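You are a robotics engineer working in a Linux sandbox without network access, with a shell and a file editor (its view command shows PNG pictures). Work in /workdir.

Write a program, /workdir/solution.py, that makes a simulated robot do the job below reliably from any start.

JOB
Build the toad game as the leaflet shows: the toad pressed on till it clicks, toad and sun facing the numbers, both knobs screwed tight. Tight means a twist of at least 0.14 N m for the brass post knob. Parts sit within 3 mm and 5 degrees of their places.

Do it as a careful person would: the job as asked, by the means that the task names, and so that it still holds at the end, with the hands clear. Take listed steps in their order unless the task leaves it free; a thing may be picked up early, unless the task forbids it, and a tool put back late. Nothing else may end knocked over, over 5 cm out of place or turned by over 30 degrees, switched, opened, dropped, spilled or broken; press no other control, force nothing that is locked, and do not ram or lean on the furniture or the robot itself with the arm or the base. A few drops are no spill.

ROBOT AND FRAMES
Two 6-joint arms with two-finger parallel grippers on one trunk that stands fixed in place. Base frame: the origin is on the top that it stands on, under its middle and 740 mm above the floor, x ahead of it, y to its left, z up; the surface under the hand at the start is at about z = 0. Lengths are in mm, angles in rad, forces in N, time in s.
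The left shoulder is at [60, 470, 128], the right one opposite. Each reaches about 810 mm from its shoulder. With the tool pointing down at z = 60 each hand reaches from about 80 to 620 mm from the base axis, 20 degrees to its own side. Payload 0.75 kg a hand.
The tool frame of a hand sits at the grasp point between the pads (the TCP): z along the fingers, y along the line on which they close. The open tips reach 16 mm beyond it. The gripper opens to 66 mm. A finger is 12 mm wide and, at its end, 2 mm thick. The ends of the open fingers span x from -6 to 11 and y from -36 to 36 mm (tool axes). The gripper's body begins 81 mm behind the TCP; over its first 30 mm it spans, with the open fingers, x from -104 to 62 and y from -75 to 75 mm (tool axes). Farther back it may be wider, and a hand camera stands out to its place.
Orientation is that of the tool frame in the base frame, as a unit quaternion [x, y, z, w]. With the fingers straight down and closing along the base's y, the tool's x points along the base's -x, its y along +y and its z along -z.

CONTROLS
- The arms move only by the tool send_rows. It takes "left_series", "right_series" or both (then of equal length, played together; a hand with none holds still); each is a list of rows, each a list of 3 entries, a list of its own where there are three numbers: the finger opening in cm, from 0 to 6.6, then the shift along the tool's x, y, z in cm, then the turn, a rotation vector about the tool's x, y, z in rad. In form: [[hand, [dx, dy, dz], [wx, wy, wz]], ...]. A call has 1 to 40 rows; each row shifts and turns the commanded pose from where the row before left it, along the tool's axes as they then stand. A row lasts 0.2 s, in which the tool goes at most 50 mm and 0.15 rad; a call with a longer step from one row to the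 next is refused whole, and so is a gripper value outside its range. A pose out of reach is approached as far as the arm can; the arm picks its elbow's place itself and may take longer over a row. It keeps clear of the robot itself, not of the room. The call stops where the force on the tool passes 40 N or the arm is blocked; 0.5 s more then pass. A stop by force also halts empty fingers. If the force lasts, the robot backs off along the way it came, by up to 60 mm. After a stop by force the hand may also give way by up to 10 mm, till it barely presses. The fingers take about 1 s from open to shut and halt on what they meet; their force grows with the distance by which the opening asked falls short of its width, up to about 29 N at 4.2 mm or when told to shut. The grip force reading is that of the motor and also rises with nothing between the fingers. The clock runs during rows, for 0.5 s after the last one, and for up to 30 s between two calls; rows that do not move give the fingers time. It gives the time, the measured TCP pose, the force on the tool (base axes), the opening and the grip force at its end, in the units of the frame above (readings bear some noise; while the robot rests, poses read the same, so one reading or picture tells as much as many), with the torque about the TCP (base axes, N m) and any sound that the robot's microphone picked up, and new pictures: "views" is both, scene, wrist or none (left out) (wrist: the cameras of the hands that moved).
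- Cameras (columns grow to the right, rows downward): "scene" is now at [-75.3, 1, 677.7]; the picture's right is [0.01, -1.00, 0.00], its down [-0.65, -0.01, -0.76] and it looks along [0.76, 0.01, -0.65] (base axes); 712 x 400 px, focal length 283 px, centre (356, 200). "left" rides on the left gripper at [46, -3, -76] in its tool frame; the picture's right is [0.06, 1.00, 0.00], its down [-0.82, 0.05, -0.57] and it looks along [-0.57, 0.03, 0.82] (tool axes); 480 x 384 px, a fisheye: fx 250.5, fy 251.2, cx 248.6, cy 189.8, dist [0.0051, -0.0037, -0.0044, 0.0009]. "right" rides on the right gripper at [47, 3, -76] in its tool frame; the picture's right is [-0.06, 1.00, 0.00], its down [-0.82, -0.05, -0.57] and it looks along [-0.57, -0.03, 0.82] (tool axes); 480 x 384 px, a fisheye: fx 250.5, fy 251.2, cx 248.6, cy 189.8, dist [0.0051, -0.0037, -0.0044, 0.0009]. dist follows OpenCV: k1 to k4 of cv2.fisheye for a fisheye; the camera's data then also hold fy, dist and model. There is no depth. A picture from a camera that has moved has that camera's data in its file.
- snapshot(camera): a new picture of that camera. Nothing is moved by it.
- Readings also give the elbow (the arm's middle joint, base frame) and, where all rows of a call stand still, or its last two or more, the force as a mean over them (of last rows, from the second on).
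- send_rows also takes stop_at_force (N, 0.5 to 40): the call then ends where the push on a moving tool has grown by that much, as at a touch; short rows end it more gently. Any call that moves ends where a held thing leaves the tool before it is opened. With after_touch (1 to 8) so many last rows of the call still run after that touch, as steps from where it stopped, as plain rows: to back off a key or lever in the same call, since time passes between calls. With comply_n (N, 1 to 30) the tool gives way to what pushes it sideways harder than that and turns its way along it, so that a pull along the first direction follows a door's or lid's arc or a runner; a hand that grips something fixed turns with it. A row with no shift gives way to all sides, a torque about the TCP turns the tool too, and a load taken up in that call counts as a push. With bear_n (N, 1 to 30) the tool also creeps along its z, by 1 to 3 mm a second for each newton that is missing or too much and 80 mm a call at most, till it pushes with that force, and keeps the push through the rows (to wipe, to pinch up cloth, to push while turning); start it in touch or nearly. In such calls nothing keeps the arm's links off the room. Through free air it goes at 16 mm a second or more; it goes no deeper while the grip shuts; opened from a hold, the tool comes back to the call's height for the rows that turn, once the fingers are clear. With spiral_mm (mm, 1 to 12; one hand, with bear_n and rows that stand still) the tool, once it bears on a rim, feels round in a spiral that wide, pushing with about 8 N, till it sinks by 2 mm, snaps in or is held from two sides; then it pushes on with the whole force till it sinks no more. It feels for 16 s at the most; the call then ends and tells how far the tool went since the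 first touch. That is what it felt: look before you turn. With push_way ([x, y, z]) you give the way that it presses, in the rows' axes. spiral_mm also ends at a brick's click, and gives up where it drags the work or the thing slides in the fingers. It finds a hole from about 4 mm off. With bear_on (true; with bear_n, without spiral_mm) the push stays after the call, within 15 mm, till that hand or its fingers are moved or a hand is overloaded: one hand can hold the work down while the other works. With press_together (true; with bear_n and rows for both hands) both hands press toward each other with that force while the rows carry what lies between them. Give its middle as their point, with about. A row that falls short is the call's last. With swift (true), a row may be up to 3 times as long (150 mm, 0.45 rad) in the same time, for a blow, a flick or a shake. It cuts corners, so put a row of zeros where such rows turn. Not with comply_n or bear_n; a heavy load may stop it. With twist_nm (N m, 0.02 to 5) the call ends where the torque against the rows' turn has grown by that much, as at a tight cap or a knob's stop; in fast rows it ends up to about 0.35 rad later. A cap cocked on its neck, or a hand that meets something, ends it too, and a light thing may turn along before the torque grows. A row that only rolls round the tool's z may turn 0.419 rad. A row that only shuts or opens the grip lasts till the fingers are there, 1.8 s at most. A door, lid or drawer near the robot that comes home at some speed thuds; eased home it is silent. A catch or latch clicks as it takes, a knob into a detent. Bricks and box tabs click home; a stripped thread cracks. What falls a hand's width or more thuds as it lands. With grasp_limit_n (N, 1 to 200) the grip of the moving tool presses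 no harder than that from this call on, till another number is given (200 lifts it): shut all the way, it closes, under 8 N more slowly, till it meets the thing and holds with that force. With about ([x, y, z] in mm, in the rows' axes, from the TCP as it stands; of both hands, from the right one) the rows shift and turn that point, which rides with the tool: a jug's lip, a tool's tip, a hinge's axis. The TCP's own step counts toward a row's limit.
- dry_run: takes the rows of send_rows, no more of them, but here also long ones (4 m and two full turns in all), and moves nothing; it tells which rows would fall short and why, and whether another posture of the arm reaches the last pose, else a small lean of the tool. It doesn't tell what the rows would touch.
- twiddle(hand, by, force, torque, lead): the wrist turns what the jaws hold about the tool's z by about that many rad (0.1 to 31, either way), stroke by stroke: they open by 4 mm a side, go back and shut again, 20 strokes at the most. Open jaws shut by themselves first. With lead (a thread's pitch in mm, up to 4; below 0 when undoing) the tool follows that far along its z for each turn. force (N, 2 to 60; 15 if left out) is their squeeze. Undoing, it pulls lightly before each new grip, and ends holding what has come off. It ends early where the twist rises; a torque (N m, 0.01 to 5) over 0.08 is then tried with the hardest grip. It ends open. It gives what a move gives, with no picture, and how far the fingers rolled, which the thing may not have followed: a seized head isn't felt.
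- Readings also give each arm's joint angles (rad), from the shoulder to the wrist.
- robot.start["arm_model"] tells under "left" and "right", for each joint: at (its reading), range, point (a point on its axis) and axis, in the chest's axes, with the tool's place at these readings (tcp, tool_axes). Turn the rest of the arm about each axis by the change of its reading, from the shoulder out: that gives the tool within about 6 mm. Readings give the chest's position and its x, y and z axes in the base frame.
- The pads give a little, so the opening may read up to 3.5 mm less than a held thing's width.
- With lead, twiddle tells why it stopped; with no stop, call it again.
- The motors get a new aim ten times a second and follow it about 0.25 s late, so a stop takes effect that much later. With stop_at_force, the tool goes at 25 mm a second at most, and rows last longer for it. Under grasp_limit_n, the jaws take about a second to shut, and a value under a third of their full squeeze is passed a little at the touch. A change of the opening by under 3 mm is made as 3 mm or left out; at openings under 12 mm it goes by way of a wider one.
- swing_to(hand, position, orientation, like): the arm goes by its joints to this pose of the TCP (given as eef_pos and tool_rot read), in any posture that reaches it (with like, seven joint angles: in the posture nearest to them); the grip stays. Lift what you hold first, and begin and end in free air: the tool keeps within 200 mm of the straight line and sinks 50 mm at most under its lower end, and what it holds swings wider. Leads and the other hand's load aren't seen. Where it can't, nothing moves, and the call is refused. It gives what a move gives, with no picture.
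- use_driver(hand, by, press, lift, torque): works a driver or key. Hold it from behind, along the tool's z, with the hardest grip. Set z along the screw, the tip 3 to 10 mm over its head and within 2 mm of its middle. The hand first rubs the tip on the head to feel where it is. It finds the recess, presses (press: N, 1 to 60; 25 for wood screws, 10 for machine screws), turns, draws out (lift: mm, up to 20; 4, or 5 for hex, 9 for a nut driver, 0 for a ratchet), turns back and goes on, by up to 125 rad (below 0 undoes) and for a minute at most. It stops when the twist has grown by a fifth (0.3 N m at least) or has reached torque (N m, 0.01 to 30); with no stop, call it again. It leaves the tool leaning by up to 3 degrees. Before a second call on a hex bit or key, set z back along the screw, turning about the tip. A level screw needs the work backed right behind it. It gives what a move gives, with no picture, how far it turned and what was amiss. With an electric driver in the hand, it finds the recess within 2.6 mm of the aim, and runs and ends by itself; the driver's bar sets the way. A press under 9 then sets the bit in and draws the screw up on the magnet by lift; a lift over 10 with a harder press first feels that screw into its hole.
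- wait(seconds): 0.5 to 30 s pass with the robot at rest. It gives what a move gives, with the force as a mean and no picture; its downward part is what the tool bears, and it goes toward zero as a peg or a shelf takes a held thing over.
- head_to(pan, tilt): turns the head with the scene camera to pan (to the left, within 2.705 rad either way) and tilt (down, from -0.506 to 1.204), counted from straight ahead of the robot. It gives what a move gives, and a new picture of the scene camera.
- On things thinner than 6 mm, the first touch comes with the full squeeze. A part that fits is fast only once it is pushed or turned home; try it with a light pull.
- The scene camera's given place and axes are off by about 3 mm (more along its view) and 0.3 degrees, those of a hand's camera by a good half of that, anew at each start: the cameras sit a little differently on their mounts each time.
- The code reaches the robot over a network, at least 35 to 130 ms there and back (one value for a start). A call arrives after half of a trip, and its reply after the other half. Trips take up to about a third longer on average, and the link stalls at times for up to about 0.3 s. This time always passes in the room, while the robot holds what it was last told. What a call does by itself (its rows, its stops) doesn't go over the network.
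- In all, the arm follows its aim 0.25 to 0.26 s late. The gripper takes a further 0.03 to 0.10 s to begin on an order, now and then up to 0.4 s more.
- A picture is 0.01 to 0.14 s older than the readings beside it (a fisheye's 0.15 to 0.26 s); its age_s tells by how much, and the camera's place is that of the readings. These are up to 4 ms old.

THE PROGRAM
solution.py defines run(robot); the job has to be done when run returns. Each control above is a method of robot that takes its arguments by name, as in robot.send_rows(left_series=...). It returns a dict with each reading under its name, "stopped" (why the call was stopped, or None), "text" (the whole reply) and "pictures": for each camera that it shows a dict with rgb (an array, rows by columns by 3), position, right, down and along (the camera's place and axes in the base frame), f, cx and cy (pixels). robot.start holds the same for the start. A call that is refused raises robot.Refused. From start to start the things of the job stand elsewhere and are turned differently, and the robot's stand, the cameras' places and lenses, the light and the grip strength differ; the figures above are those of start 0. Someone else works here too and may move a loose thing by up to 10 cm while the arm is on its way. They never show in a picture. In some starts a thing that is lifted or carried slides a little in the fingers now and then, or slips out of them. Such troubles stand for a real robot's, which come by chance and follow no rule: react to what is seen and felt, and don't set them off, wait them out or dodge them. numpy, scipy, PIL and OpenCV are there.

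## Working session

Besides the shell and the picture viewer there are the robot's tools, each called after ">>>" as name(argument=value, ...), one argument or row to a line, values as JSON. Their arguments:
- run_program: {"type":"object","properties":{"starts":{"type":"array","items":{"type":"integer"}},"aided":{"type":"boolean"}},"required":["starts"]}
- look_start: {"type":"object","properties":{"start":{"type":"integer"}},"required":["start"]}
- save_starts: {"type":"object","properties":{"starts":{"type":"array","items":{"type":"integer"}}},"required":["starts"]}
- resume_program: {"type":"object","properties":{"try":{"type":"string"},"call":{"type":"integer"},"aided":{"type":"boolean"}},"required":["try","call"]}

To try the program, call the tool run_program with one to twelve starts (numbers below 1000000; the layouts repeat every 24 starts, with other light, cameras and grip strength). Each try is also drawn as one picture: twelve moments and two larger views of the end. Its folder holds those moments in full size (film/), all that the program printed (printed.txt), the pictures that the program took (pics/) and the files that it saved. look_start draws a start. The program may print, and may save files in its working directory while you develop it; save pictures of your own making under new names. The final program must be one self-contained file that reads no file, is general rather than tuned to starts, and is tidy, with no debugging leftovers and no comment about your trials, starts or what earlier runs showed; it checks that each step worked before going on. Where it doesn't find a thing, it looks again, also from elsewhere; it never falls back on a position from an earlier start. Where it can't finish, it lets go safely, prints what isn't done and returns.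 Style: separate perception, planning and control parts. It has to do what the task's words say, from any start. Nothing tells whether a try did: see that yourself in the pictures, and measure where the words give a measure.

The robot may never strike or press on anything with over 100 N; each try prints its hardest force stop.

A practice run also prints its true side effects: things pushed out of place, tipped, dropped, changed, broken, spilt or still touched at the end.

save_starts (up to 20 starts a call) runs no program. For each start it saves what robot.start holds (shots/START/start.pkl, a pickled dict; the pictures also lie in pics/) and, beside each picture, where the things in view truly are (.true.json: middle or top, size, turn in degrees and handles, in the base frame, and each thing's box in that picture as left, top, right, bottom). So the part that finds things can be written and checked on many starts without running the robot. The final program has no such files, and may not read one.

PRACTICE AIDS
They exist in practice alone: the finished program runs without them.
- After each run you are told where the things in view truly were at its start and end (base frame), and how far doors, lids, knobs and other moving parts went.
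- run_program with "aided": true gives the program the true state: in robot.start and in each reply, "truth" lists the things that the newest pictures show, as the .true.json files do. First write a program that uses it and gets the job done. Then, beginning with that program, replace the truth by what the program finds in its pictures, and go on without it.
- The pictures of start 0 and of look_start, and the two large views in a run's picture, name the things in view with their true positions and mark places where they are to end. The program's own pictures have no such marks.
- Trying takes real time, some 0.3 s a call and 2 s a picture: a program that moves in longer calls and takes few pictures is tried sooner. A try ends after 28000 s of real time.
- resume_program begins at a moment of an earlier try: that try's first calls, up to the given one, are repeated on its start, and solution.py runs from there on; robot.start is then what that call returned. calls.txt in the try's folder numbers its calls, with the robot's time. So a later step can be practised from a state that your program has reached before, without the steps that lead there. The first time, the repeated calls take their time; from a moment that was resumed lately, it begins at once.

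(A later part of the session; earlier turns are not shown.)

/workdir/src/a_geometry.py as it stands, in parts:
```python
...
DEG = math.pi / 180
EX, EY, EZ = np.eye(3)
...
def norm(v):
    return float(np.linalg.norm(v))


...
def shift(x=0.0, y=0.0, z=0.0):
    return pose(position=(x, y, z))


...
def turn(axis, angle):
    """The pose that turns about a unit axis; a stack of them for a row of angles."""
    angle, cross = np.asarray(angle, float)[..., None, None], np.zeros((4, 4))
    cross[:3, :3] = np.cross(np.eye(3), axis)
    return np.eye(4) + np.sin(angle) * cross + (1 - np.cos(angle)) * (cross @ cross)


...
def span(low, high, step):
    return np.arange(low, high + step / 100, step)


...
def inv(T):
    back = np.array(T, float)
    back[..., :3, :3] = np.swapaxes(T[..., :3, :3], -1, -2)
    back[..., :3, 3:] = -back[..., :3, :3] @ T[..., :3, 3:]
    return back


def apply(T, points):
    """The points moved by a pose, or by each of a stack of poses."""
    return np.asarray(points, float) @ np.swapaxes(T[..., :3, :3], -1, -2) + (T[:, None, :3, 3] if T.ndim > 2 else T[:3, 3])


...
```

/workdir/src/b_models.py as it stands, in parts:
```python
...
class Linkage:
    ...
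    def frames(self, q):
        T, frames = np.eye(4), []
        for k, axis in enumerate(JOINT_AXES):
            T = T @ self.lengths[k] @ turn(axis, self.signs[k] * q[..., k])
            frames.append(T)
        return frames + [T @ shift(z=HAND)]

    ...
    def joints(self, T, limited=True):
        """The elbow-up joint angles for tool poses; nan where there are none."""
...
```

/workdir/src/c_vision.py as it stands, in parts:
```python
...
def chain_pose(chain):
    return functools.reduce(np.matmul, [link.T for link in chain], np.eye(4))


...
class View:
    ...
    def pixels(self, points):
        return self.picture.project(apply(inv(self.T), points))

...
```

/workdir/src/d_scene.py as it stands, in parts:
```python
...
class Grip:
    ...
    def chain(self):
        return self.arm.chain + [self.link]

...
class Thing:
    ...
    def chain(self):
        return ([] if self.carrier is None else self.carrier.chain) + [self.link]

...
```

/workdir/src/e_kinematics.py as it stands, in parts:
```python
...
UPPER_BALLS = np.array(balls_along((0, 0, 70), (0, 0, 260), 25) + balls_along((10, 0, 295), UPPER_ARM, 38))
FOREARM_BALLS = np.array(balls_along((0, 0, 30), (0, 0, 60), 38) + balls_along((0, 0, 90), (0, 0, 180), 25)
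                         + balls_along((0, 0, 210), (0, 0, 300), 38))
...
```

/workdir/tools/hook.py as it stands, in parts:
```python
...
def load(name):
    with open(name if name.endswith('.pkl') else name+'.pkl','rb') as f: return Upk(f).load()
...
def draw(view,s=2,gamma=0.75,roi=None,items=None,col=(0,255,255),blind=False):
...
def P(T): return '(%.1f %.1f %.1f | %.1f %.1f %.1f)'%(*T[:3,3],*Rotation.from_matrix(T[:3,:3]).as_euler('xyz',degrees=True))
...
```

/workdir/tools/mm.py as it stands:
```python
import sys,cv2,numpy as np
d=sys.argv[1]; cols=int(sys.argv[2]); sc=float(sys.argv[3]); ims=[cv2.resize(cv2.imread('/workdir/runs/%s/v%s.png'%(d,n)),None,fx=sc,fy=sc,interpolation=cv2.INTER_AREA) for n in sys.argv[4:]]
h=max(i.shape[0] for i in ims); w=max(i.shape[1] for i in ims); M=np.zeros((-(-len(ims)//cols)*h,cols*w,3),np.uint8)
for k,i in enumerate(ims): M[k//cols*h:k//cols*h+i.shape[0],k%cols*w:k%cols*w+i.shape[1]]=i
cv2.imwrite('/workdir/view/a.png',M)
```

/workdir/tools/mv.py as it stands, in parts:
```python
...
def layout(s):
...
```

```bash
cd /workdir; cat src/g_routes.py
```

```text
Grasp = collections.namedtuple("Grasp", "pose width gape cost")
Hold = collections.namedtuple("Hold", "arm grasp")
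Route = collections.namedtuple("Route", "cost hold way target taker", defaults=[None])


def pinches(places, yaws_deg, tilts_deg):
    """Tool poses that pinch from above at places: the line of closing is y turned by a yaw, and the hand leans about it."""
    return combos(places, turn(EZ, np.multiply(yaws_deg, DEG)), turn(EY, math.pi + np.multiply(tilts_deg, DEG)), shift(*-PAD))


def board_pinches(shape):
    """Pinches on a board's faces, along its upper and lower edge, and across it for when it lies flat."""
    yaws = (0, 180)[:3 - len(shape.symmetries)]
    reach = shape.high[0] - 17
    for x in np.linspace(-reach, reach, 9):
        top = 200 - shape.hit(np.array([x, 0, 200.0]), -EZ[None])[0]
        yield pinches(shift(x, 0, top - 12), yaws, span(-75, 75, 15)), 6.0, 20.0, abs(x) / 80
        yield pinches(shift(x, 0, 12), yaws, span(90, 270, 30)), 6.0, 20.0, abs(x) / 80 + 1
        if top < 56 and abs(x) < 1 or top < 41:
            for face in SIGNS:
                lying = shift(x, 4.5 * face, top / 2) @ turn(EX, -face * math.pi / 2)
                yield pinches(lying, yaws, (0, 20, -20)), top, 16.0, abs(x) / 40 + 2


def part_pinches(kind):
    """Families of pinches on a thing: poses, width, spare opening, cost."""
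    if kind == "deck":
        for z, cost in ((17.2, 0), (19, 1.5)):
            yield pinches(shift(0, 30, z), (0, 180), span(-30, 30, 7.5)), 14.0, 18.0, cost
    elif kind == "toad":
        for z, cost in ((11.5, 0), (14, 0.3)):
            for skew in (0, 12, -12, 24, -24):
                yield pinches(shift(z=z), (90 + skew, 270 + skew), span(-40, 40, 10)), 45.2, 20.0, cost + abs(skew) / 8
        for skew in (0, 20, -20, 40, -40, 55, -55):
            yield pinches(shift(z=12.5), (90 + skew, 270 + skew), span(-60, 60, 15)), 45.2, 20.0, 2.5 + abs(skew) / 12
        for place, width, cost in (((0, 7, 22.5), 45.6, 4), ((0, -15, 47), 31.2, 8)):
            yield pinches(shift(*place), (90, 270), span(-60, 60, 15)), width, 18.0, cost
    elif kind == "wheel":
        for z, roll, cost in ((11, 0, 0), (13, 0, 0.5), (15, 0, 1.5), (14, 12, 2.5), (14, -12, 2.5)):
            yield pinches(shift(z=z) @ turn(EX, roll * DEG), 0, span(-40, 40, 10)), 21.6, 18.0, cost
        yield pinches(shift(z=WHEEL_HUB_Z) @ turn(EX, math.pi / 4) @ shift(z=11), (0, 180), span(-20, 20, 10)), 2.8, 13.0, 2
        yield pinches(combos(shift(28.5, 0, WHEEL_HUB_Z), turns(EX, 15, -45, 30), shift(z=2)), (0, 180), span(-60, 60, 20)), 4.4, 10.0, 5
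    elif kind == "knob":
        for z, spare, cost in ((9.5, 16, 0), (11.5, 16, 0.5), (13.5, 9, 3), (15, 9, 6)):
            yield pinches(shift(z=z), 0, span(-50, 50, 10)) @ shift(PAD[0]), 25.4, spare, cost
        yield pinches(shift(z=5), 0, span(60, 300, 30)), 25.4, 16.0, 2
        yield pinches(shift(z=9.3) @ turn(EX, math.pi / 2), (0, 180), (0, 30, -30)), 18.7, 16.0, 3
    elif kind == "bridge":
        yield pinches(shift(z=33), 0, span(-50, 50, 10)), 11.8, 18.0, 0
        for roll in (15, -15, 28, -28, 40, -40):
            yield pinches(shift(z=33) @ turn(EX, roll * DEG), 0, span(-30, 30, 15)), 12.0, 18.0, (roll / 15) ** 2
        for side, back in itertools.product(SIGNS, (2.5, 5.5)):
            foot = shift(26 * side, 0, 6.4)
            yield combos(foot, turns(EY, 20), pinches(shift(z=back), 0, 0)), 14.7, 16.0, 1.5 + back / 5
            yield combos(foot, turns(EZ, 45, -45, 45), turns(EX, 15, -150, 150), pinches(shift(z=back), 90, 0)), 14.7, 14.0, 1.5 + back / 5
    else:
        yield from board_pinches(SHAPES[kind])


@functools.cache
def grasps_of(kind):
    """The ways to take a thing, but for its symmetries, in which the open hand gets to it untouched."""
    grasps, shape = [], SHAPES[kind]
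    for poses, width, spare, cost in part_pinches(kind):
        gape = min(width + spare, OPEN)
        balls = np.vstack([BODY_BALLS, finger_balls(width + (8 if kind == "toad" else 3))])
        for T in poses:
            if min(np.min(shape.depth(apply(T @ shift(z=-back), balls[:, :3])) - balls[:, 3]) for back in (0, 10, 20)) > -0.5:
                grasps.append(Grasp(T, width, gape, cost))
    return grasps


def tight_grasps(kind, random):
    """Many grasps for a thing in a tight spot: a little off the usual ones, and with the fingers less open."""
    usual, grasps = grasps_of(kind), []
    for k in random.integers(len(usual), size=18000 // len(SHAPES[kind].symmetries)):
        step = random.uniform((-2, 0, -3.5, -0.14, -0.26, -0.14), (2, 0, 0, 0.14, 0.26, 0.14))
        T, width, gape, cost = usual[k]
        grasps.append(Grasp(T @ shift(*PAD) @ step_pose(step) @ shift(*-PAD), width, min(width + 10, gape), cost + 8 * norm(step[[3, 5]])))
    return grasps


def strain(postures):
    """How awkward postures are: near the joints' ends, or stretched out."""
    room = np.minimum(postures - JOINT_LOW, JOINT_HIGH - postures)
    return np.sum(np.exp(-room / 0.12), axis=-1) + 3 * np.exp(-room[..., 2] / 0.25)


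def awkwardness(kind, grasp):
    """How ill a grasp suits the fitting of an upright thing."""
    lever, lean = norm(apply(grasp.pose, PAD)[:2]), math.acos(np.clip(-grasp.pose[2, 2], -1, 1))
    if kind == "knob":
        return 0.0 if lean < 7 * DEG and norm(apply(grasp.pose, PAD * EZ)[:2]) < 3 else math.inf
    return lever / 12 * (kind != "deck") + (lean / (25 * DEG)) ** 2


def hindrance(kind, grasp):
    """How ill a grasp suits a further leg; it is worst if a small thing cannot be set down with it."""
    tips = finger_balls(grasp.gape)
    grounded = np.min(apply(grasp.pose, tips[:, :3])[:, 2] - tips[:, 3]) < 0.6 or grasp.pose[2, 2] > -0.4
    return 4 * (1 + grasp.pose[2, 2]) + 12 * (grounded and kind in SMALL)


class Router:
    """Finds the cheapest way of a thing to its goal: in one hand, by way of a resting place, or from hand to hand."""
    REST_COST, HANDOVER_COST, DETOUR_COST = 7.0, 7.0, 14.0

    def __init__(self, planner, thing, grasps=None):
        self.planner, self.thing, self.arms, self.obstacles = planner, thing, planner.arms, planner.obstacles(without=[thing])
        self.grasps = list(grasps or grasps_of(thing.kind))
        if thing.held:
            width = thing.carrier.width
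            self.grasps.append(Grasp(inv(thing.in_hand), width, min(width + 14, OPEN), 0.0))
        self.poses = np.array([grasp.pose for grasp in self.grasps])
        self.symmetries = np.array(thing.shape.symmetries)
        self.takes = np.array([grasp.cost for grasp in self.grasps], float)
        for failed in thing.failed_grasps:
            unlike = np.linalg.norm((self.symmetries[:, None] @ self.poses - failed) * (20, 20, 20, 1), axis=(2, 3)).min(0)
            self.takes += 5 * np.exp(-(unlike / 8) ** 2)
        self.retakes = np.where(np.arange(len(self.grasps)) < len(self.grasps) - thing.held, self.takes, np.inf)

    def holds(self, T, rise, checked=True):
        """For the thing at a pose, by arm and grasp: what it costs to be there, and which symmetry does best."""
        tools = combos(T, self.symmetries, self.poses)
        gapes = np.tile([grasp.gape for grasp in self.grasps], len(self.symmetries))
        margins = np.tile(np.where(self.retakes < np.inf, 1.0, -GRAZE), len(self.symmetries))
        costs = np.full((2, len(tools)), np.inf)
        down = np.flatnonzero(tools[:, 2, 2] < -0.4)
        stages = np.array([tools[down], tools[down] @ shift(z=-BACK_OFF), moved(tools[down], rise * EZ)])
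        for arm, cost in zip(self.arms, costs):
            postures = arm.linkage.joints(stages)
            sound = np.abs(postures - postures[0]).max(axis=(0, 2)) < 0.8
            cost[down[sound]] = strain(postures[:, sound]).max(0) + 2 * (1 + tools[down[sound], 2, 2])
            for gape in set(gapes[down[sound]]) if checked else ():
                figure, mine = Figure(arm.linkage, gape), sound & (gapes[down] == gape)
                gaps = self.obstacles.gaps(figure.centres(postures[0, mine]), figure.radii)
                tips = figure.radii < 2.6
                gap = np.minimum(gaps[:, tips].min(1) + 0.5, gaps[:, ~tips].min(1))
                free = gap > margins[down[mine]]
                gap[free] = np.minimum(gap[free], self.obstacles.clearance(figure, postures[1, mine][free]) - 2)
                cost[down[mine]] += np.where(gap > margins[down[mine]], 5 * np.exp(-gap.clip(0) / 2.5), np.inf)
        costs = costs.reshape(2, len(self.symmetries), -1)
        return costs.min(1), costs.argmin(1)

    def hold(self, a, g, symmetry):
        grasp = self.grasps[g]
        return Hold(self.arms[a], grasp._replace(pose=self.symmetries[symmetry] @ grasp.pose))

    def rests(self):
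        """Upright poses on flat ground with room all round."""
        shape, xs, ys, cell, poses = self.thing.shape, (290, 660), (-400, 400), 2.5, []
        if self.thing.kind not in SMALL:
            return []
        grid = grid_poses(xs, ys, cell)[:, :3, 3]
        grid[:, 2] = self.planner.scene.ground(grid)[0]
        heights = self.obstacles.floor(grid).reshape(len(span(*xs, cell)), -1)
        level = (ndimage.morphological_gradient(heights, 2) < 1) & (np.abs(heights - grid[:, 2].reshape(heights.shape)) < 1)
        distances = cell * ndimage.distance_transform_edt(np.pad(level, 1))[1:-1, 1:-1]
        for yaw in np.eye(4)[None] if self.thing.kind == "knob" else turns(EZ, 45, 0, 359 / min(len(shape.symmetries), 2)):
            outline = np.unique(np.round(apply(yaw, shape_balls(shape)[:, :3])[:, :2] / cell).astype(int), axis=0)
            room = np.min([np.roll(distances, -offset, (0, 1)) for offset in outline], axis=0).ravel()
            spots = grid[room > 4][np.argsort((np.abs(grid[:, 1]) + grid[:, 0] - 4 * np.minimum(room, 14))[room > 4])]
            while len(spots):
                poses.append(moved(yaw, spots[0]))
                spots = spots[np.linalg.norm(spots - spots[0], axis=1) > 10 + 0.12 * abs(spots[0, 1]) + 24 * (spots[0, 2] < 30)]
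        return poses

    def by_rest(self, starts, ends):
        """By arm and grasp: the cost of going on by way of a resting place, and that place."""
        def onward(T, checked):
            costs, symmetries = self.holds(T, LIFT, checked)
            return costs + self.REST_COST + np.min(costs + self.retakes + ends), symmetries

        best, places = np.full(ends.shape, np.inf), np.zeros((*ends.shape, 4, 4))
        hopes = [(np.min(starts + onward(T, False)[0]), T) for T in self.rests()]
        for hope, T in sorted(hopes, key=lambda pair: pair[0])[:60]:
            if hope >= np.min(starts + best):
                break
            costs, symmetries = onward(T, True)
            better = costs < best
            best[better], places[better] = costs[better], T @ self.symmetries[symmetries[better]]
        return best, places

    def apart(self, giver, taker):
        """Whether two hands can hold the thing together, and each can back off."""
        def balls(grasp):
            hand = np.vstack([BODY_BALLS, finger_balls(grasp.gape), finger_balls(grasp.width)])
            return apply(grasp.pose, hand[:, :3]), hand[:, 3], grasp.pose[:3, 2]

        (a, radii, way_a), (b, _, way_b) = balls(giver), balls(taker)
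        needed = (radii + np.minimum(radii, 7))[:, None] + radii + np.minimum(radii, 7)
        return all(np.all(cdist(a - back_a * way_a, b - back_b * way_b) > needed) for back_a, back_b in ((0, 0), (25, 0), (0, 25)))

    def meeting(self, giver, taker):
        """The cost and the pose at which the thing best passes from one hold to the other."""
        spins = np.array([pose(R) for R in Rotation.random(500, random_state=0).as_matrix()])
        spots = [shift(x, y, z) for x in (390, 470) for y in (-90, 0, 90) for z in (200, 270)]
        poses = combos(spots, np.vstack([turns(EZ, 10), spins]), shift(*-self.thing.shape.centre))
        costs, postures, figures = np.zeros(len(poses)), [], []
        for hold in (giver, taker):
            tools = poses @ hold.grasp.pose
            q = hold.arm.linkage.joints(np.array([tools, tools @ shift(z=-BACK_OFF)]))
            sound = np.abs(q[0] - q[1]).max(1) < 0.6
            costs += np.where(sound, strain(q).max(0) + 1.5 * (1 + tools[:, 2, 2]) + 0.4 * np.abs(q[0, :, 3]), np.inf)
            postures.append(q)
            figures.append(Figure(hold.arm.linkage, hold.grasp.gape, self.thing.shape, inv(hold.grasp.pose)))
        costs += poses[:, 2, 3] / 200
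        for k in np.argsort(costs)[:40]:
            if costs[k] < np.inf and all(self.obstacles.clearance(figure, q[:, k]).min() > 25 for figure, q in zip(figures, postures)):
                a, b = (figure.centres(q[0, k])[:len(UPPER_BALLS) + len(FOREARM_BALLS)] for figure, q in zip(figures, postures))
                if cdist(a, b).min() > 110:
                    return costs[k] / 2, poses[k]
        return np.inf, None

    def by_handover(self, starts, symmetries, ends):
        pairs = [(starts[a, i] + ends[1 - a, j], a, i, j) for a in (0, 1)
                 for i in np.flatnonzero(starts[a] < np.inf) for j in np.flatnonzero(ends[1 - a] < np.inf)]
        best, tried = Route(np.inf, None, None, None), 0
        for cost, a, i, j in sorted(pairs)[:6000]:
            if cost + self.HANDOVER_COST + 2 > best.cost or tried > 30:
                break
            giver = self.hold(a, i, symmetries[a, i])
            for taker in (self.hold(1 - a, j, k) for k in range(0, len(self.symmetries), len(self.symmetries) // 9 + 1)):
                if self.apart(giver.grasp, taker.grasp):
                    tried += 1
                    extra, T = self.meeting(giver, taker)
                    if cost + self.HANDOVER_COST + extra < best.cost:
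                        best = Route(cost + self.HANDOVER_COST + extra, giver, "hand over", T, taker)
        return best

    def any_hold(self):
        """The cheapest hold on a thing that lies about, wherever it may lead."""
        costs, symmetries = self.holds(self.thing.T, LIFT)
        a, g = np.unravel_index(np.argmin(costs + self.takes), costs.shape)
        if costs[a, g] == np.inf:
            raise Trouble(f"no hand gets at the {self.thing.kind}")
        return self.hold(a, g, symmetries[a, g])

    def route(self, goal, depth, last_way=None):
        """The hold to begin with and what to do with it next: fit the thing, rest it or hand it over; no way has no finite cost."""
        thing = self.thing
        if thing.held:
            starts, symmetries = np.full((2, len(self.grasps)), np.inf), np.zeros((2, len(self.grasps)), int)
            starts[self.arms.index(thing.carrier.arm), -1] = 0
        else:
            starts, symmetries = self.holds(thing.T, LIFT)
            starts += self.takes
        ends, turned = self.holds(goal, depth + 15)
        ends += [awkwardness(thing.kind, grasp) for grasp in self.grasps]

        def cheapest(way, costs, targets):
            a, g = np.unravel_index(np.argmin(starts + costs), costs.shape)
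            return Route(starts[a, g] + costs[a, g], self.hold(a, g, symmetries[a, g]), way, targets[a, g])

        routes = [cheapest("fit", ends, goal @ self.symmetries[turned])]
        if routes[0].cost > starts.min() + ends.min() + self.REST_COST:
            onward = self.DETOUR_COST + np.array([hindrance(thing.kind, grasp) for grasp in self.grasps])
            detours = np.minimum(ends, onward + np.minimum(ends.min(1, keepdims=True), self.DETOUR_COST))
            routes.append(cheapest("rest", *self.by_rest(starts, detours)))
            again = np.minimum(ends, detours + 2 * self.DETOUR_COST * (last_way == "hand over"))
            routes.append(self.by_handover(starts, symmetries, again + self.retakes))
        return min(routes, key=lambda route: route.cost)
```

View /workdir/view/a.png

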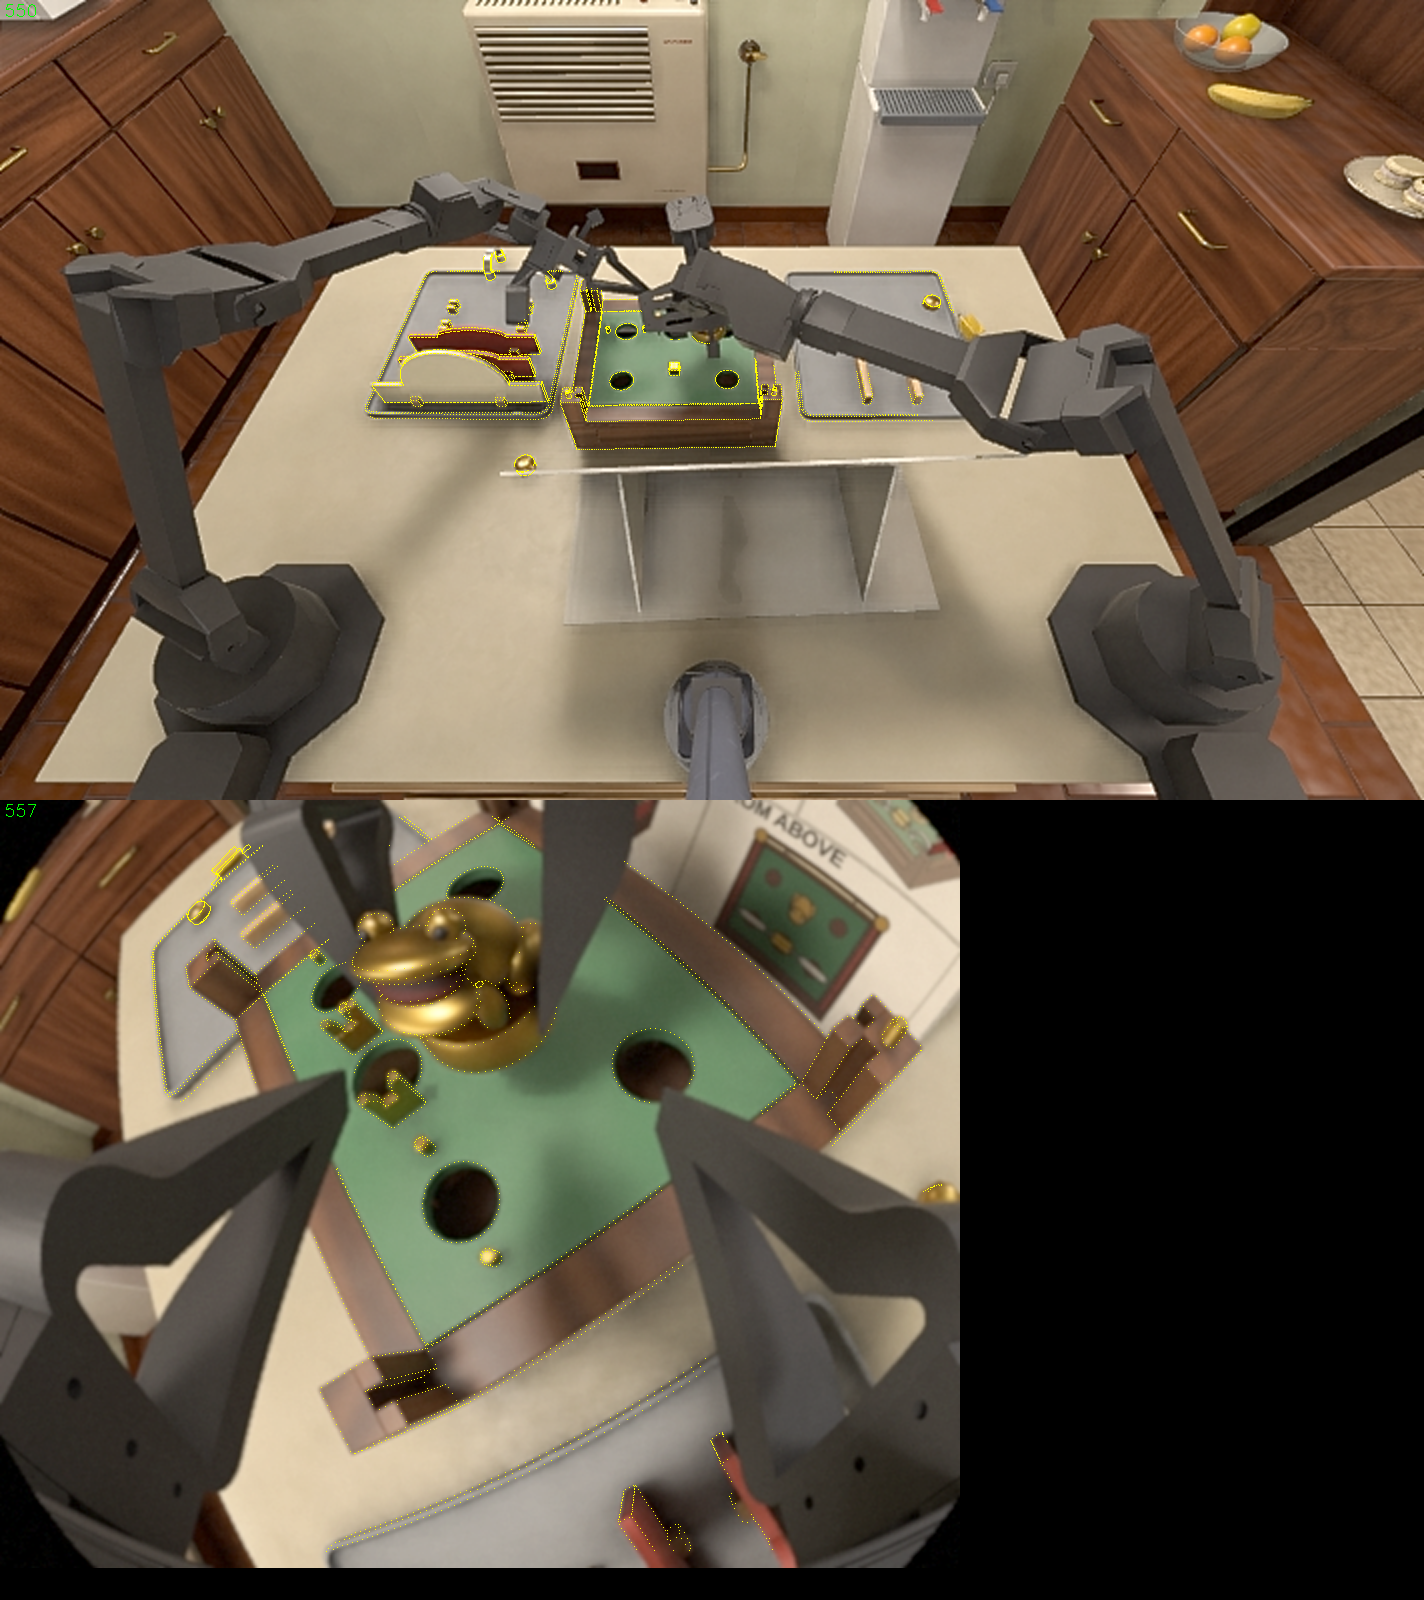

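```bash
cd /workdir; cat > /tmp/a.py <<'E'
exec(open('/workdir/tools/mv.py').read())
for k,T,t in layout(303):
    if k=='leaflet': print('true',P(T))
for f in glob.glob('/workdir/shots/15/pics/000_*.true.json'):
    for t in json.load(open(f))['things']:
        if 'leaflet' in t['name']: print(t)
v=load('/workdir/runs/064_start303/v550')
ims=[]
im=draw(v,4,items=[i for i in v.items if isinstance(i,Thing) and i.kind=='leaflet'])
arms=[i for i in v.items if not isinstance(i,Thing)]
for k,it in enumerate(arms):
    if k%3==2: continue
    balls=(UPPER_BALLS,FOREARM_BALLS)[k%3]
    c=apply(it.T,balls[:,:3])
    for p,r in zip(c,balls[:,3]):
        u=v.pixels(p); d=(apply(inv(v.T),p))[2]
        cv2.circle(im,tuple(((u+.5)*4).astype(int)),int(4*283*r/d),(0,0,255),1)
cv2.imwrite('/workdir/view/a.png',im[500:1300,1700:2700])
E
python3 /tmp/a.py
```

```text
true (200.0 -38.0 0.0 | 0.0 0.0 92.0)
{'name': 'toad game leaflet', 'centre': [200.0, -38.0, 133.0], 'size': [420.0, 193.0, 265.0], 'yaw': 92.0, 'tilt': 0, 'foot_top_z': [0.0, 265.0], 'box': [253, 248, 518, 327]}
{'name': 'toad game leaflet', 'centre': [200.0, -38.0, 133.0], 'size': [420.0, 193.0, 265.0], 'yaw': 92.0, 'tilt': 0, 'foot_top_z': [0.0, 265.0], 'box': [-16, -38, 524, 112]}
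{'name': 'toad game leaflet', 'centre': [200.0, -38.0, 133.0], 'size': [420.0, 193.0, 265.0], 'yaw': 92.0, 'tilt': 0, 'foot_top_z': [0.0, 265.0], 'box': [-28, -93, 246, 120]}
```

View /workdir/view/a.png

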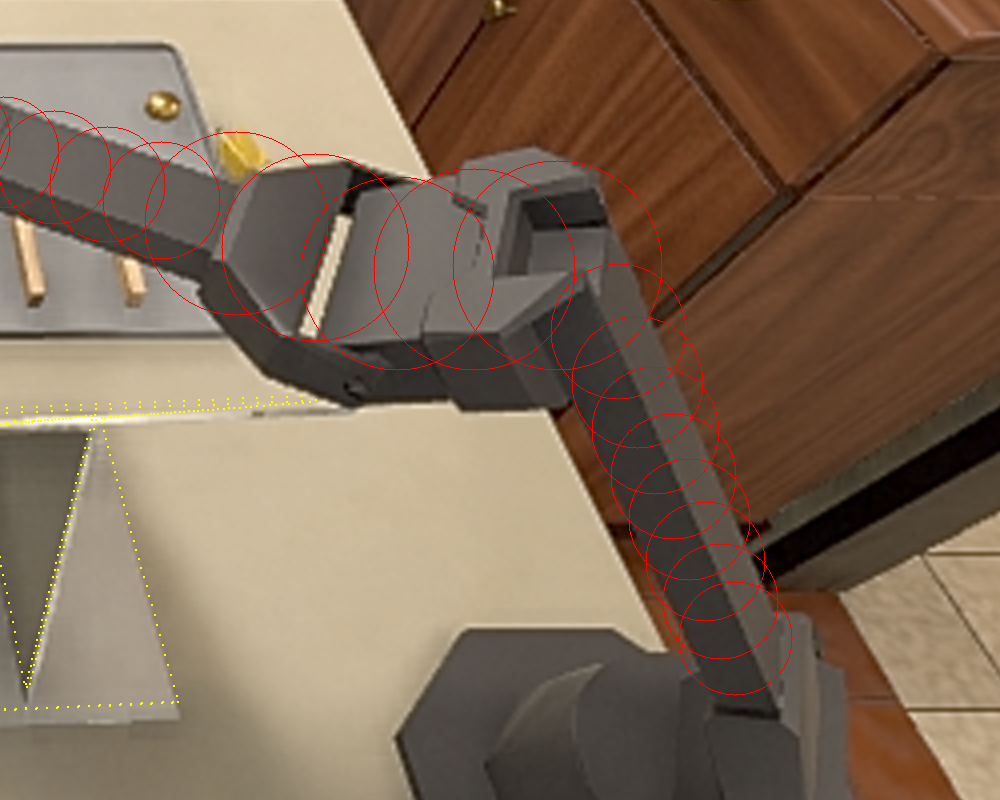

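```bash
cd /workdir; grep -n -B6 "leant on" runs/053_start203/log.txt | cut -c1-260 | head -30; ls runs/053_start203 | grep "^[cv]5[3-9].*pkl" | tr '\n' ' '; cat > /tmp/a.py <<'E'
exec(open('/workdir/tools/mv.py').read())
def leaf(s):
    T=[T for k,T,t in layout(s) if k=='leaflet'][0]; panel=T@shift(0,-92,2)@turn(EX,-29.6*DEG)
    return np.vstack([apply(panel,np.array([(x,0,z) for z in span(200,302,6)])) for x in (-210,210)]+[apply(panel,np.array([(x,0,302) for x in span(-210,210,6)]))])
def near(link,q,pts):
    F=link.frames(np.array(q))
    for k,a,b in ((1,(0,0,0),(30,0,300)),(2,(0,0,0),(0,0,300))):
        l=apply(inv(F[k]),pts); a=np.array(a);b=np.array(b); t=np.clip((l-a)@(b-a)/((b-a)@(b-a)),0,1); d=np.linalg.norm(l-a-t[:,None]*(b-a),axis=1)
        print('  frame',k,'%.1f'%d.min(),np.round(l[np.argsort(d)[:3]]).tolist())
J=load('/workdir/runs/064_start303/c498'); L,R=J.station.arms
near(R.linkage,[1.04,0.79,0.88,-0.2,0.85,0.17],leaf(303))
for n in (543,554):
    v=load('/workdir/runs/064_start303/v%d'%n); q=R.linkage.joints(chain_pose(v.chain[:-2]),limited=False); print(n,np.round(q,3)); near(R.linkage,q,leaf(303))
E
python3 /tmp/a.py
```

```text
233-[558 938 2329] watch x -0.1..-0.1 y 0.1..0.2 z 0.5..0.7 | x -0.9..-0.9 y 0.9..1.7 z -1.5..-0.5 [0.82 0.93]
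234-[558 938 2330] sight wheel True [0.85 0.94] (476.0 13.4 71.5 | -5.1 1.9 -89.1) x -1.1..-1.1 y 0.9..1.6 z -2.1..-0.7
235-[558 938 2330]   true cabinet [430.0, 11.0, 59.0] 91.0 0 [0.0, 117.0] believed (429.9 10.2 0.0 | -0.0 0.0 91.6) [430.  10.  58.]
236-[558 938 2330]   true wheel [476.0, 13.0, 84.0] 91.0 11 [71.0, 97.0] believed (476.0 13.4 71.5 | -5.1 1.9 -89.1) [477.  13.  82.]
237-[558 938 2330] ===== build_in bridge
238-[558 938 2330] CHECKPOINT
239:[560 946 2344] REPLY send_rows stopped in row 23 (left hand): the arm was blocked; the commanded pose is now the measured one | ["left joints allow a turn about the tool's z of: [0.0, 0.0]", 'the left upper arm leant on something, up to 34 N', 'hardest pre
c558.pkl v531.pkl v536.pkl v538.pkl v545.pkl v547.pkl v557.pkl v558.pkl v559.pkl v562.pkl v567.pkl v571.pkl v572.pkl v576.pkl v577.pkl v581.pkl v585.pkl v595.pkl v599.pkl   frame 1 54.2 [[69.0, 34.0, 263.0], [69.0, 34.0, 263.0], [74.0, 31.0, 261.0]]
  frame 2 50.7 [[34.0, 34.0, -17.0], [34.0, 34.0, -17.0], [33.0, 37.0, -11.0]]
543 [ 1.07  0.72  0.98 -0.57  1.16  1.03]
  frame 1 67.1 [[88.0, 27.0, 258.0], [88.0, 27.0, 258.0], [92.0, 24.0, 256.0]]
  frame 2 56.6 [[50.0, 27.0, -0.0], [50.0, 27.0, -0.0], [49.0, 30.0, 5.0]]
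554 [ 1.05  0.79  0.81 -0.24  0.92  0.21]
  frame 1 53.1 [[69.0, 32.0, 264.0], [69.0, 32.0, 264.0], [74.0, 29.0, 261.0]]
  frame 2 49.3 [[33.0, 32.0, -19.0], [33.0, 32.0, -19.0], [33.0, 35.0, -14.0]]
```

```bash
cd /workdir; cp -r src /tmp/src_bak15; cat tools/sim.py | head -70; sed -n 54,104p runs/064_start296/printed.txt | cut -c1-220; ls runs/064_start296 | grep "^v.*png" | tr '\n' ' '
```

```text
# kinematic stand-in for the robot: tests planning and control flow without vision
exec(open('/workdir/tools/mv.py').read())
class Kin:
    class Refused(Exception): pass
    def __init__(s,n):
        s.start=pickle.load(open(f'/workdir/shots/{n}/start.pkl','rb')); s.sides=('left','right'); s.t=0; s.n=0; s.pics=0
        s.L={h:Linkage(np.add(s.start['chest position'],s.start['arm_model'][h]['point'][1])) for h in s.sides}
        s.cmd={h:tool_of(s.start,h) for h in s.sides}; s.q={h:s.L[h].joints(s.cmd[h],False) for h in s.sides}; s.w={h:66.0 for h in s.sides}; s.width={h:23.8 for h in s.sides}; s.twist=0; s.turns=0
    def go(s,h):
        q=s.L[h].joints(s.cmd[h],False); a=Arm.__new__(Arm); a.linkage=s.L[h]; a.bias=0; sag,fr=a.lags(q); q=q+sag; s.q[h]=np.clip(s.q[h],q-fr,q+fr)
        if np.any(s.q[h]<JOINT_LOW-0.12) or np.any(s.q[h]>JOINT_HIGH+0.12): s.bad.add('%s %s'%(h,np.round(s.q[h],1)))
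    bad=set()
    def reply(s,text='',stopped=None):
        r=dict(text=text,stopped=stopped,t=s.t); s.n+=1
        for h in s.sides:
            T=s.L[h].tool(s.q[h]); r.update({h+'_eef_pos':T[:3,3],h+'_tool_rot':Rotation.from_matrix(T[:3,:3]).as_quat(),h+'_grip_width':s.w[h],h+'_force':[0,0,-12],h+'_ft_torque':-s.twist*T[:3,2]})
        return r
    def wait(s,seconds): s.t+=seconds; return s.reply()
    def head_to(s,**k): return s.reply()
    def swing_to(s,hand,position,orientation,like): s.cmd[hand]=pose(Rotation.from_quat(orientation).as_matrix(),position); s.go(hand); s.t+=1; return s.reply()
    def send_rows(s,left_series=None,right_series=None,**k):
        for h,rows in zip(s.sides,(left_series,right_series)):
            for w,d,r in rows or ():
                assert norm(d)<=5 and norm(r)<=(0.15 if norm(d)+norm(r[:2])>0 else 0.419) and 0<=w<=6.6,(w,d,r)
                s.cmd[h]=s.cmd[h]@step_pose(np.r_[np.multiply(d,10),r]); s.go(h); s.w[h]=10*w if w else s.width[h]
        s.t+=0.5+0.2*len(left_series or right_series); stop=None
        if 'twist_nm' in k:
            s.turns+=1
            if s.turns%10 in (9,0): stop='twist'; s.twist=0.3
        return s.reply('heard: snap' if 'bear_n' in k else '',stop)
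def world(n):
    R=Kin(n); st=Station(R,Scene()); J=Job(st,Planner(st.scene,st.arms)); DEV['J']=J; R.bad=set()
    J.scene.things=[Thing(k,T) for k,T,tilt in layout(n)]
    for t in J.scene.things:
        if t.kind not in FURNITURE+('leaflet',):
            o=[u for u in J.scene.all('board tray','deck tray') if np.all(np.abs(apply(inv(u.T),t.middle)[:2])<(127,147))]
            if o: t.pass_to(o[0],SETTLED)
    J.parts=J.scene.all(*[s.kind for s in STEPS]); J.site=J.planner.work_site()
    for s in STEPS: J.open_places[s.kind]=J.open_places[s.kind][:len(J.scene.all(s.kind))]
    return J,R
def _look(s,arm=None):
    s.robot.pics+=1; s.robot.t+=1; arm=arm or s.arms[0]
    return View(arm.picture,arm.chain+[arm.mount],[t.as_now() for t in s.scene.things],arm.blind(),arm.free)
Station.look=_look; Scene.refine=lambda *a,**k:[]; Scene.evidence=staticmethod(lambda *a:(0.9,0.9)); Scene.locate=lambda *a,**k:(0.9,0.9); Scene.find_near=lambda *a:True
wrap_method(Fitter,'take',before=lambda s,th,hold:s.station.robot.width.update({hold.arm.side:hold.grasp.width}))
wrap_method(Fastener,'stroke',lambda r,s,arm,k,spot,gently:k.put(spot.T@shift(z=1)))
wrap_method(Fitter,'check_seat',before=lambda s,th,spot:th.put(spot.T))
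RNG=np.random.default_rng(int(os.environ.get('SEED',0)))
def _jolt(r,s,th,hold):
    g=th.carrier.link; g.set(g.T@step_pose(RNG.normal(size=6)*np.r_[1.2,0.2,1.5,0.5*DEG,(3 if th.kind in SMALL else 1.5)*DEG,0.5*DEG]))
wrap_method(Fitter,'take',_jolt)
OUT=[]
def note(x): OUT.append(x); V and builtins.print('   ',x,flush=True)
V=False; G['print']=lambda *a:note('!!'+' '.join(map(str,a)))
wrap_method(Planner,'next_pull',lambda r,s,goal:note('pull%d/c%.0f'%(len(r[0]),s.crowding(r[0]).max())))
wrap_method(Fitter,'take',before=lambda s,th,hold:note('%s:%s%s'%(th.kind[:4],hold.arm.side[0].upper(),'h' if th.held else '')+(' '+G2(hold.grasp)+P(th.T) if V else '')))
wrap_method(Fitter,'observe',lambda r,s,*a,**k:len(r)<1+k.get('count',2) and note('views%d'%len(r)))
wrap_method(Fastener,'screw',lambda r,s,k,spot:0)
wrap_method(Planner,'roll_room',lambda r,s,arm,*a:min(r[0]+r[1],9)<4 and note('room%.1f'%(r[0]+r[1])))
Job.ATTEMPTS=2
def whole(n,only=None):
    J,R=world(n); OUT.clear(); t0=time.time()
    try:
        J.persist(J.set_cabinet)
        for step in STEPS if only is None else ():
            J.take_step(step)
        J.clear_hands()
    except Trouble as e: note('STOP')
    builtins.print(n,np.round(J.site[:2,3]),' '.join(OUT),'| calls',R.n+R.pics,'pics',R.pics,'t %.0f cpu %.0f'%(R.t,time.time()-t0),list(R.bad)[:3] or '',flush=True)
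    return J
[128 286 444] fingers 0 [4.8]
[131 289 448] sight divider True [0.91 0.64] (498.0 258.7 29.1 | 0.1 1.7 90.2) 
[131 289 448] DROP divider [-14.   5.   5.]
[135 294 454] PRINT Trouble: the divider slipped out of the left hand.
[135] Trouble: the divider slipped out of the left hand.
[140 299 459] table [('cabinet', 0.95), ('deck tray', 0.94), ('leaflet', 0.63), ('board tray', 0.91)]
[145 305 482] search divider True (463.4 263.0 7.9 | -56.6 -1.2 -90.1) [0.83 0.97]
[148 322 513] search divider True (463.4 264.3 6.9 | -57.7 -0.0 -89.8) [0.85 0.97]
[148 322 513] ROUTE divider left fit inf pad[-60   0  34] lean75 w6 (429.3 -16.8 10.0 | -0.0 0.0 179.7) None
[148 322 513] ROUTE divider left fit inf pad[-60   0  34] lean75 w6 (429.0 -86.8 10.0 | -0.0 0.0 179.7) None
[148 322 513] ROUTE divider left fit 3.5 pad[ 0  0 34] lean30 w6 (429.3 -16.8 10.0 | -0.0 0.0 179.7) None
[148 322 513] ROUTE divider left hand over 10.0 pad[45  0 34] lean45 w6 (398.3 -90.5 178.2 | -20.8 -0.4 85.5) pad[ 0  0 34] lean15 w6
[148 322 513] ROUTE divider left fit 3.5 pad[ 0  0 34] lean30 w6 (429.3 -16.8 10.0 | -0.0 0.0 179.7) None
[152 346 530] sight divider True [0.95 0.84] (543.3 255.9 5.0 | 0.0 -0.0 90.0) 
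[155 350 533] sight divider True [0.96 0.93] (543.0 255.4 5.0 | 0.0 0.0 89.6) 
[159 354 536] fingers 0 [4.8]
[162 357 540] sight divider True [0.91 0.94] (542.6 260.4 25.5 | 0.3 -0.1 89.7) 
[162 357 541] ROUTE divider left fit 3.2 pad[-1  0 35] lean30 w5 (429.3 -16.8 10.0 | -0.0 -0.0 179.7) None
[168 376 564] sight divider True [0.94 1.  ] (429.0 -17.6 71.9 | 0.1 -1.1 179.3) 
[175 388 580] sight divider True [0.87 0.98] (430.6 -17.2 72.2 | -0.1 -0.1 179.3) 
[175 388 580] observed 3 x -0.5..-0.4 y 0.7..1.7 z 62.0..62.3 (-0.60 0.03 -0.06 | 0.16 0.06 0.00) [0.86 0.85]
[185 397 592] watch x -0.0..0.0 y -0.4..-0.1 z 51.8..52.3 | x -0.2..-0.2 y -0.0..0.0 z 50.9..51.0 [0.87 0.98]
[186 397 595] slow swing 2.1
[190 402 598] lowered (-1.77 -0.17 2.53 | 0.02 -0.12 -0.06) [ 0.8 -1.9  2.7]
[194 405 603] watch x 0.4..0.4 y -0.3..-0.1 z 37.7..38.1 | x 0.1..0.1 y -0.4..-0.4 z 37.3..37.4 [0.87 0.98]
[203 412 613] watch x 0.1..0.1 y 0.3..0.5 z 41.9..41.9 | x 0.5..0.5 y -0.3..0.4 z 42.4..42.8 [0.89 0.99]
[204 412 615] slow swing 1.7
[208 417 619] lowered (-0.70 1.22 0.40 | -0.04 -0.19 0.27) [ 1.  -1.3  2.6]
[212 420 624] watch x 0.5..0.5 y 0.8..1.5 z 32.0..32.5 | x 0.1..0.1 y -0.5..0.3 z 28.7..29.0 [0.67 0.91]
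[220 426 633] watch x -0.4..-0.3 y -0.2..0.1 z 21.6..21.7 | x 0.1..0.1 y -0.4..-0.2 z 21.5..21.9 [0.88 0.97]
[221 426 635] slow swing 1.8
[225 431 639] lowered (-2.04 -0.46 2.05 | 0.25 -0.07 0.06) [-0.1  0.2  1.2]
[229 434 644] watch x 0.8..0.8 y -0.7..-0.5 z 10.1..10.3 | x 1.4..1.4 y -0.7..-0.6 z 9.6..10.0 [0.89 0.97]
[234 438 650] lowered (1.73 0.23 -2.09 | -0.10 0.08 0.04) [-0.2 -2.   8.2]
[234 438 650] INSERTED divider x -0.5..-0.5 y 0.2..0.4 z 0.1..0.3
[240 443 656] watch x -0.5..-0.5 y 0.2..0.4 z 0.1..0.3 | x -0.7..-0.7 y -0.4..-0.2 z 0.2..0.5 [0.87 0.98]
[240 443 657] sight divider True [0.88 0.98] (431.4 -15.1 10.4 | -0.6 0.1 179.7) x -0.7..-0.7 y -0.3..-0.1 z 0.3..0.5
[240 443 657]   true cabinet [425.0, -47.0, 59.0] 91.0 0 [0.0, 117.0] believed (430.5 -50.3 0.0 | 0.0 0.0 89.6) [430. -50.  58.]
[240 443 657]   true divider [425.0, -12.0, 33.0] -179.0 0 [10.0, 56.0] believed (430.7 -15.3 10.0 | 0.0 -0.0 179.6) [431. -15.  33.]
[240 443 657]   true divider [473.0, 268.0, 19.0] 91.0 58 [4.0, 34.0] believed (463.9 267.4 5.1 | -59.0 0.2 -89.3) [484. 268.  17.]
[240 443 657] PRINT Built in: divider.
[240] Built in: divider.
[240 443 657] ===== build_in divider
[240 443 657] CHECKPOINT
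[241 443 659] table [('cabinet', 0.92), ('deck tray', 0.93), ('leaflet', 0.62), ('board tray', 0.94)]
[241 443 659] ROUTE divider left fit inf pad[-60   0  34] lean75 w6 (430.2 -86.0 10.0 | -0.0 -0.0 179.8) None
[241 443 660] PRINT Trouble: no hand gets at the divider.
[241] Trouble: no hand gets at the divider.
[242 443 661] table [('cabinet', 0.92), ('deck tray', 0.93), ('leaflet', 0.61), ('board tray', 0.94)]
[242 443 661] ROUTE divider left fit inf pad[-60   0  34] lean75 w6 (430.2 -86.1 10.0 | -0.0 -0.0 179.9) None
[242 443 662] PRINT Trouble: no hand gets at the divider.
v003.png v007.png v011.png v014.png v017.png v020.png v024.png v027.png v030.png v034.png v037.png v041.png v044.png v045.png v050.png v051.png v058.png v059.png v062.png v063.png v066.png v067.png v070.png v071.png v074.png v075.png v081.png v087.png v088.png v095.png v096.png v099.png v100.png v103.png v104.png v107.png v108.png v114.png v115.png v120.png v123.png v131.png v140.png v141.png v145.png v148.png v152.png v155.png v162.png v168.png v172.png v175.png v183.png v185.png v192.png v194.png v201.png v203.png v210.png v212.png v218.png v220.png v227.png v229.png v239.png v240.png v241.png v242.png v243.png v244.png v245.png v246.png v247.png v248.png 
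```

```bash
cd /workdir; python3 tools/mm.py 064_start296 2 0.9 145 148 && echo ok; for d in runs/05[3-9]_* runs/06[0-3]_*; do f=$d/printed.txt; n=$(grep -c "Trouble: the .* slipped" $f); echo -n "$(basename $d | sed 's/_start/:/')=$n "; done; echo; grep -h "Trouble: the .* slipped" runs/05[3-9]_*/printed.txt runs/06[0-3]_*/printed.txt | cut -c1-100
```

```text
ok
053:192=0 053:195=0 053:198=0 053:199=0 053:200=0 053:203=0 053:205=0 053:206=0 053:207=0 053:212=0 053:213=0 053:214=0 054:212=0 055:212=0 056:212=0 057:216=0 057:222=0 057:227=1 057:230=0 057:231=0 057:237=0 058:231=0 059:231=1 060:231=0 061:238=1 061:250=0 061:252=0 061:255=0 061:258=0 061:261=0 062:264=0 062:269=0 062:275=0 062:282=0 062:285=0 062:286=0 063:1001=0 063:1002=0 063:1003=1 063:1004=0 063:1005=0 063:1006=0 
[901] Trouble: the side board slipped out of the left hand.
[1274] Trouble: the knob slipped out of the right hand.
[557] Trouble: the knob slipped out of the left hand.
Trouble: the side board slipped out of the left hand.
```

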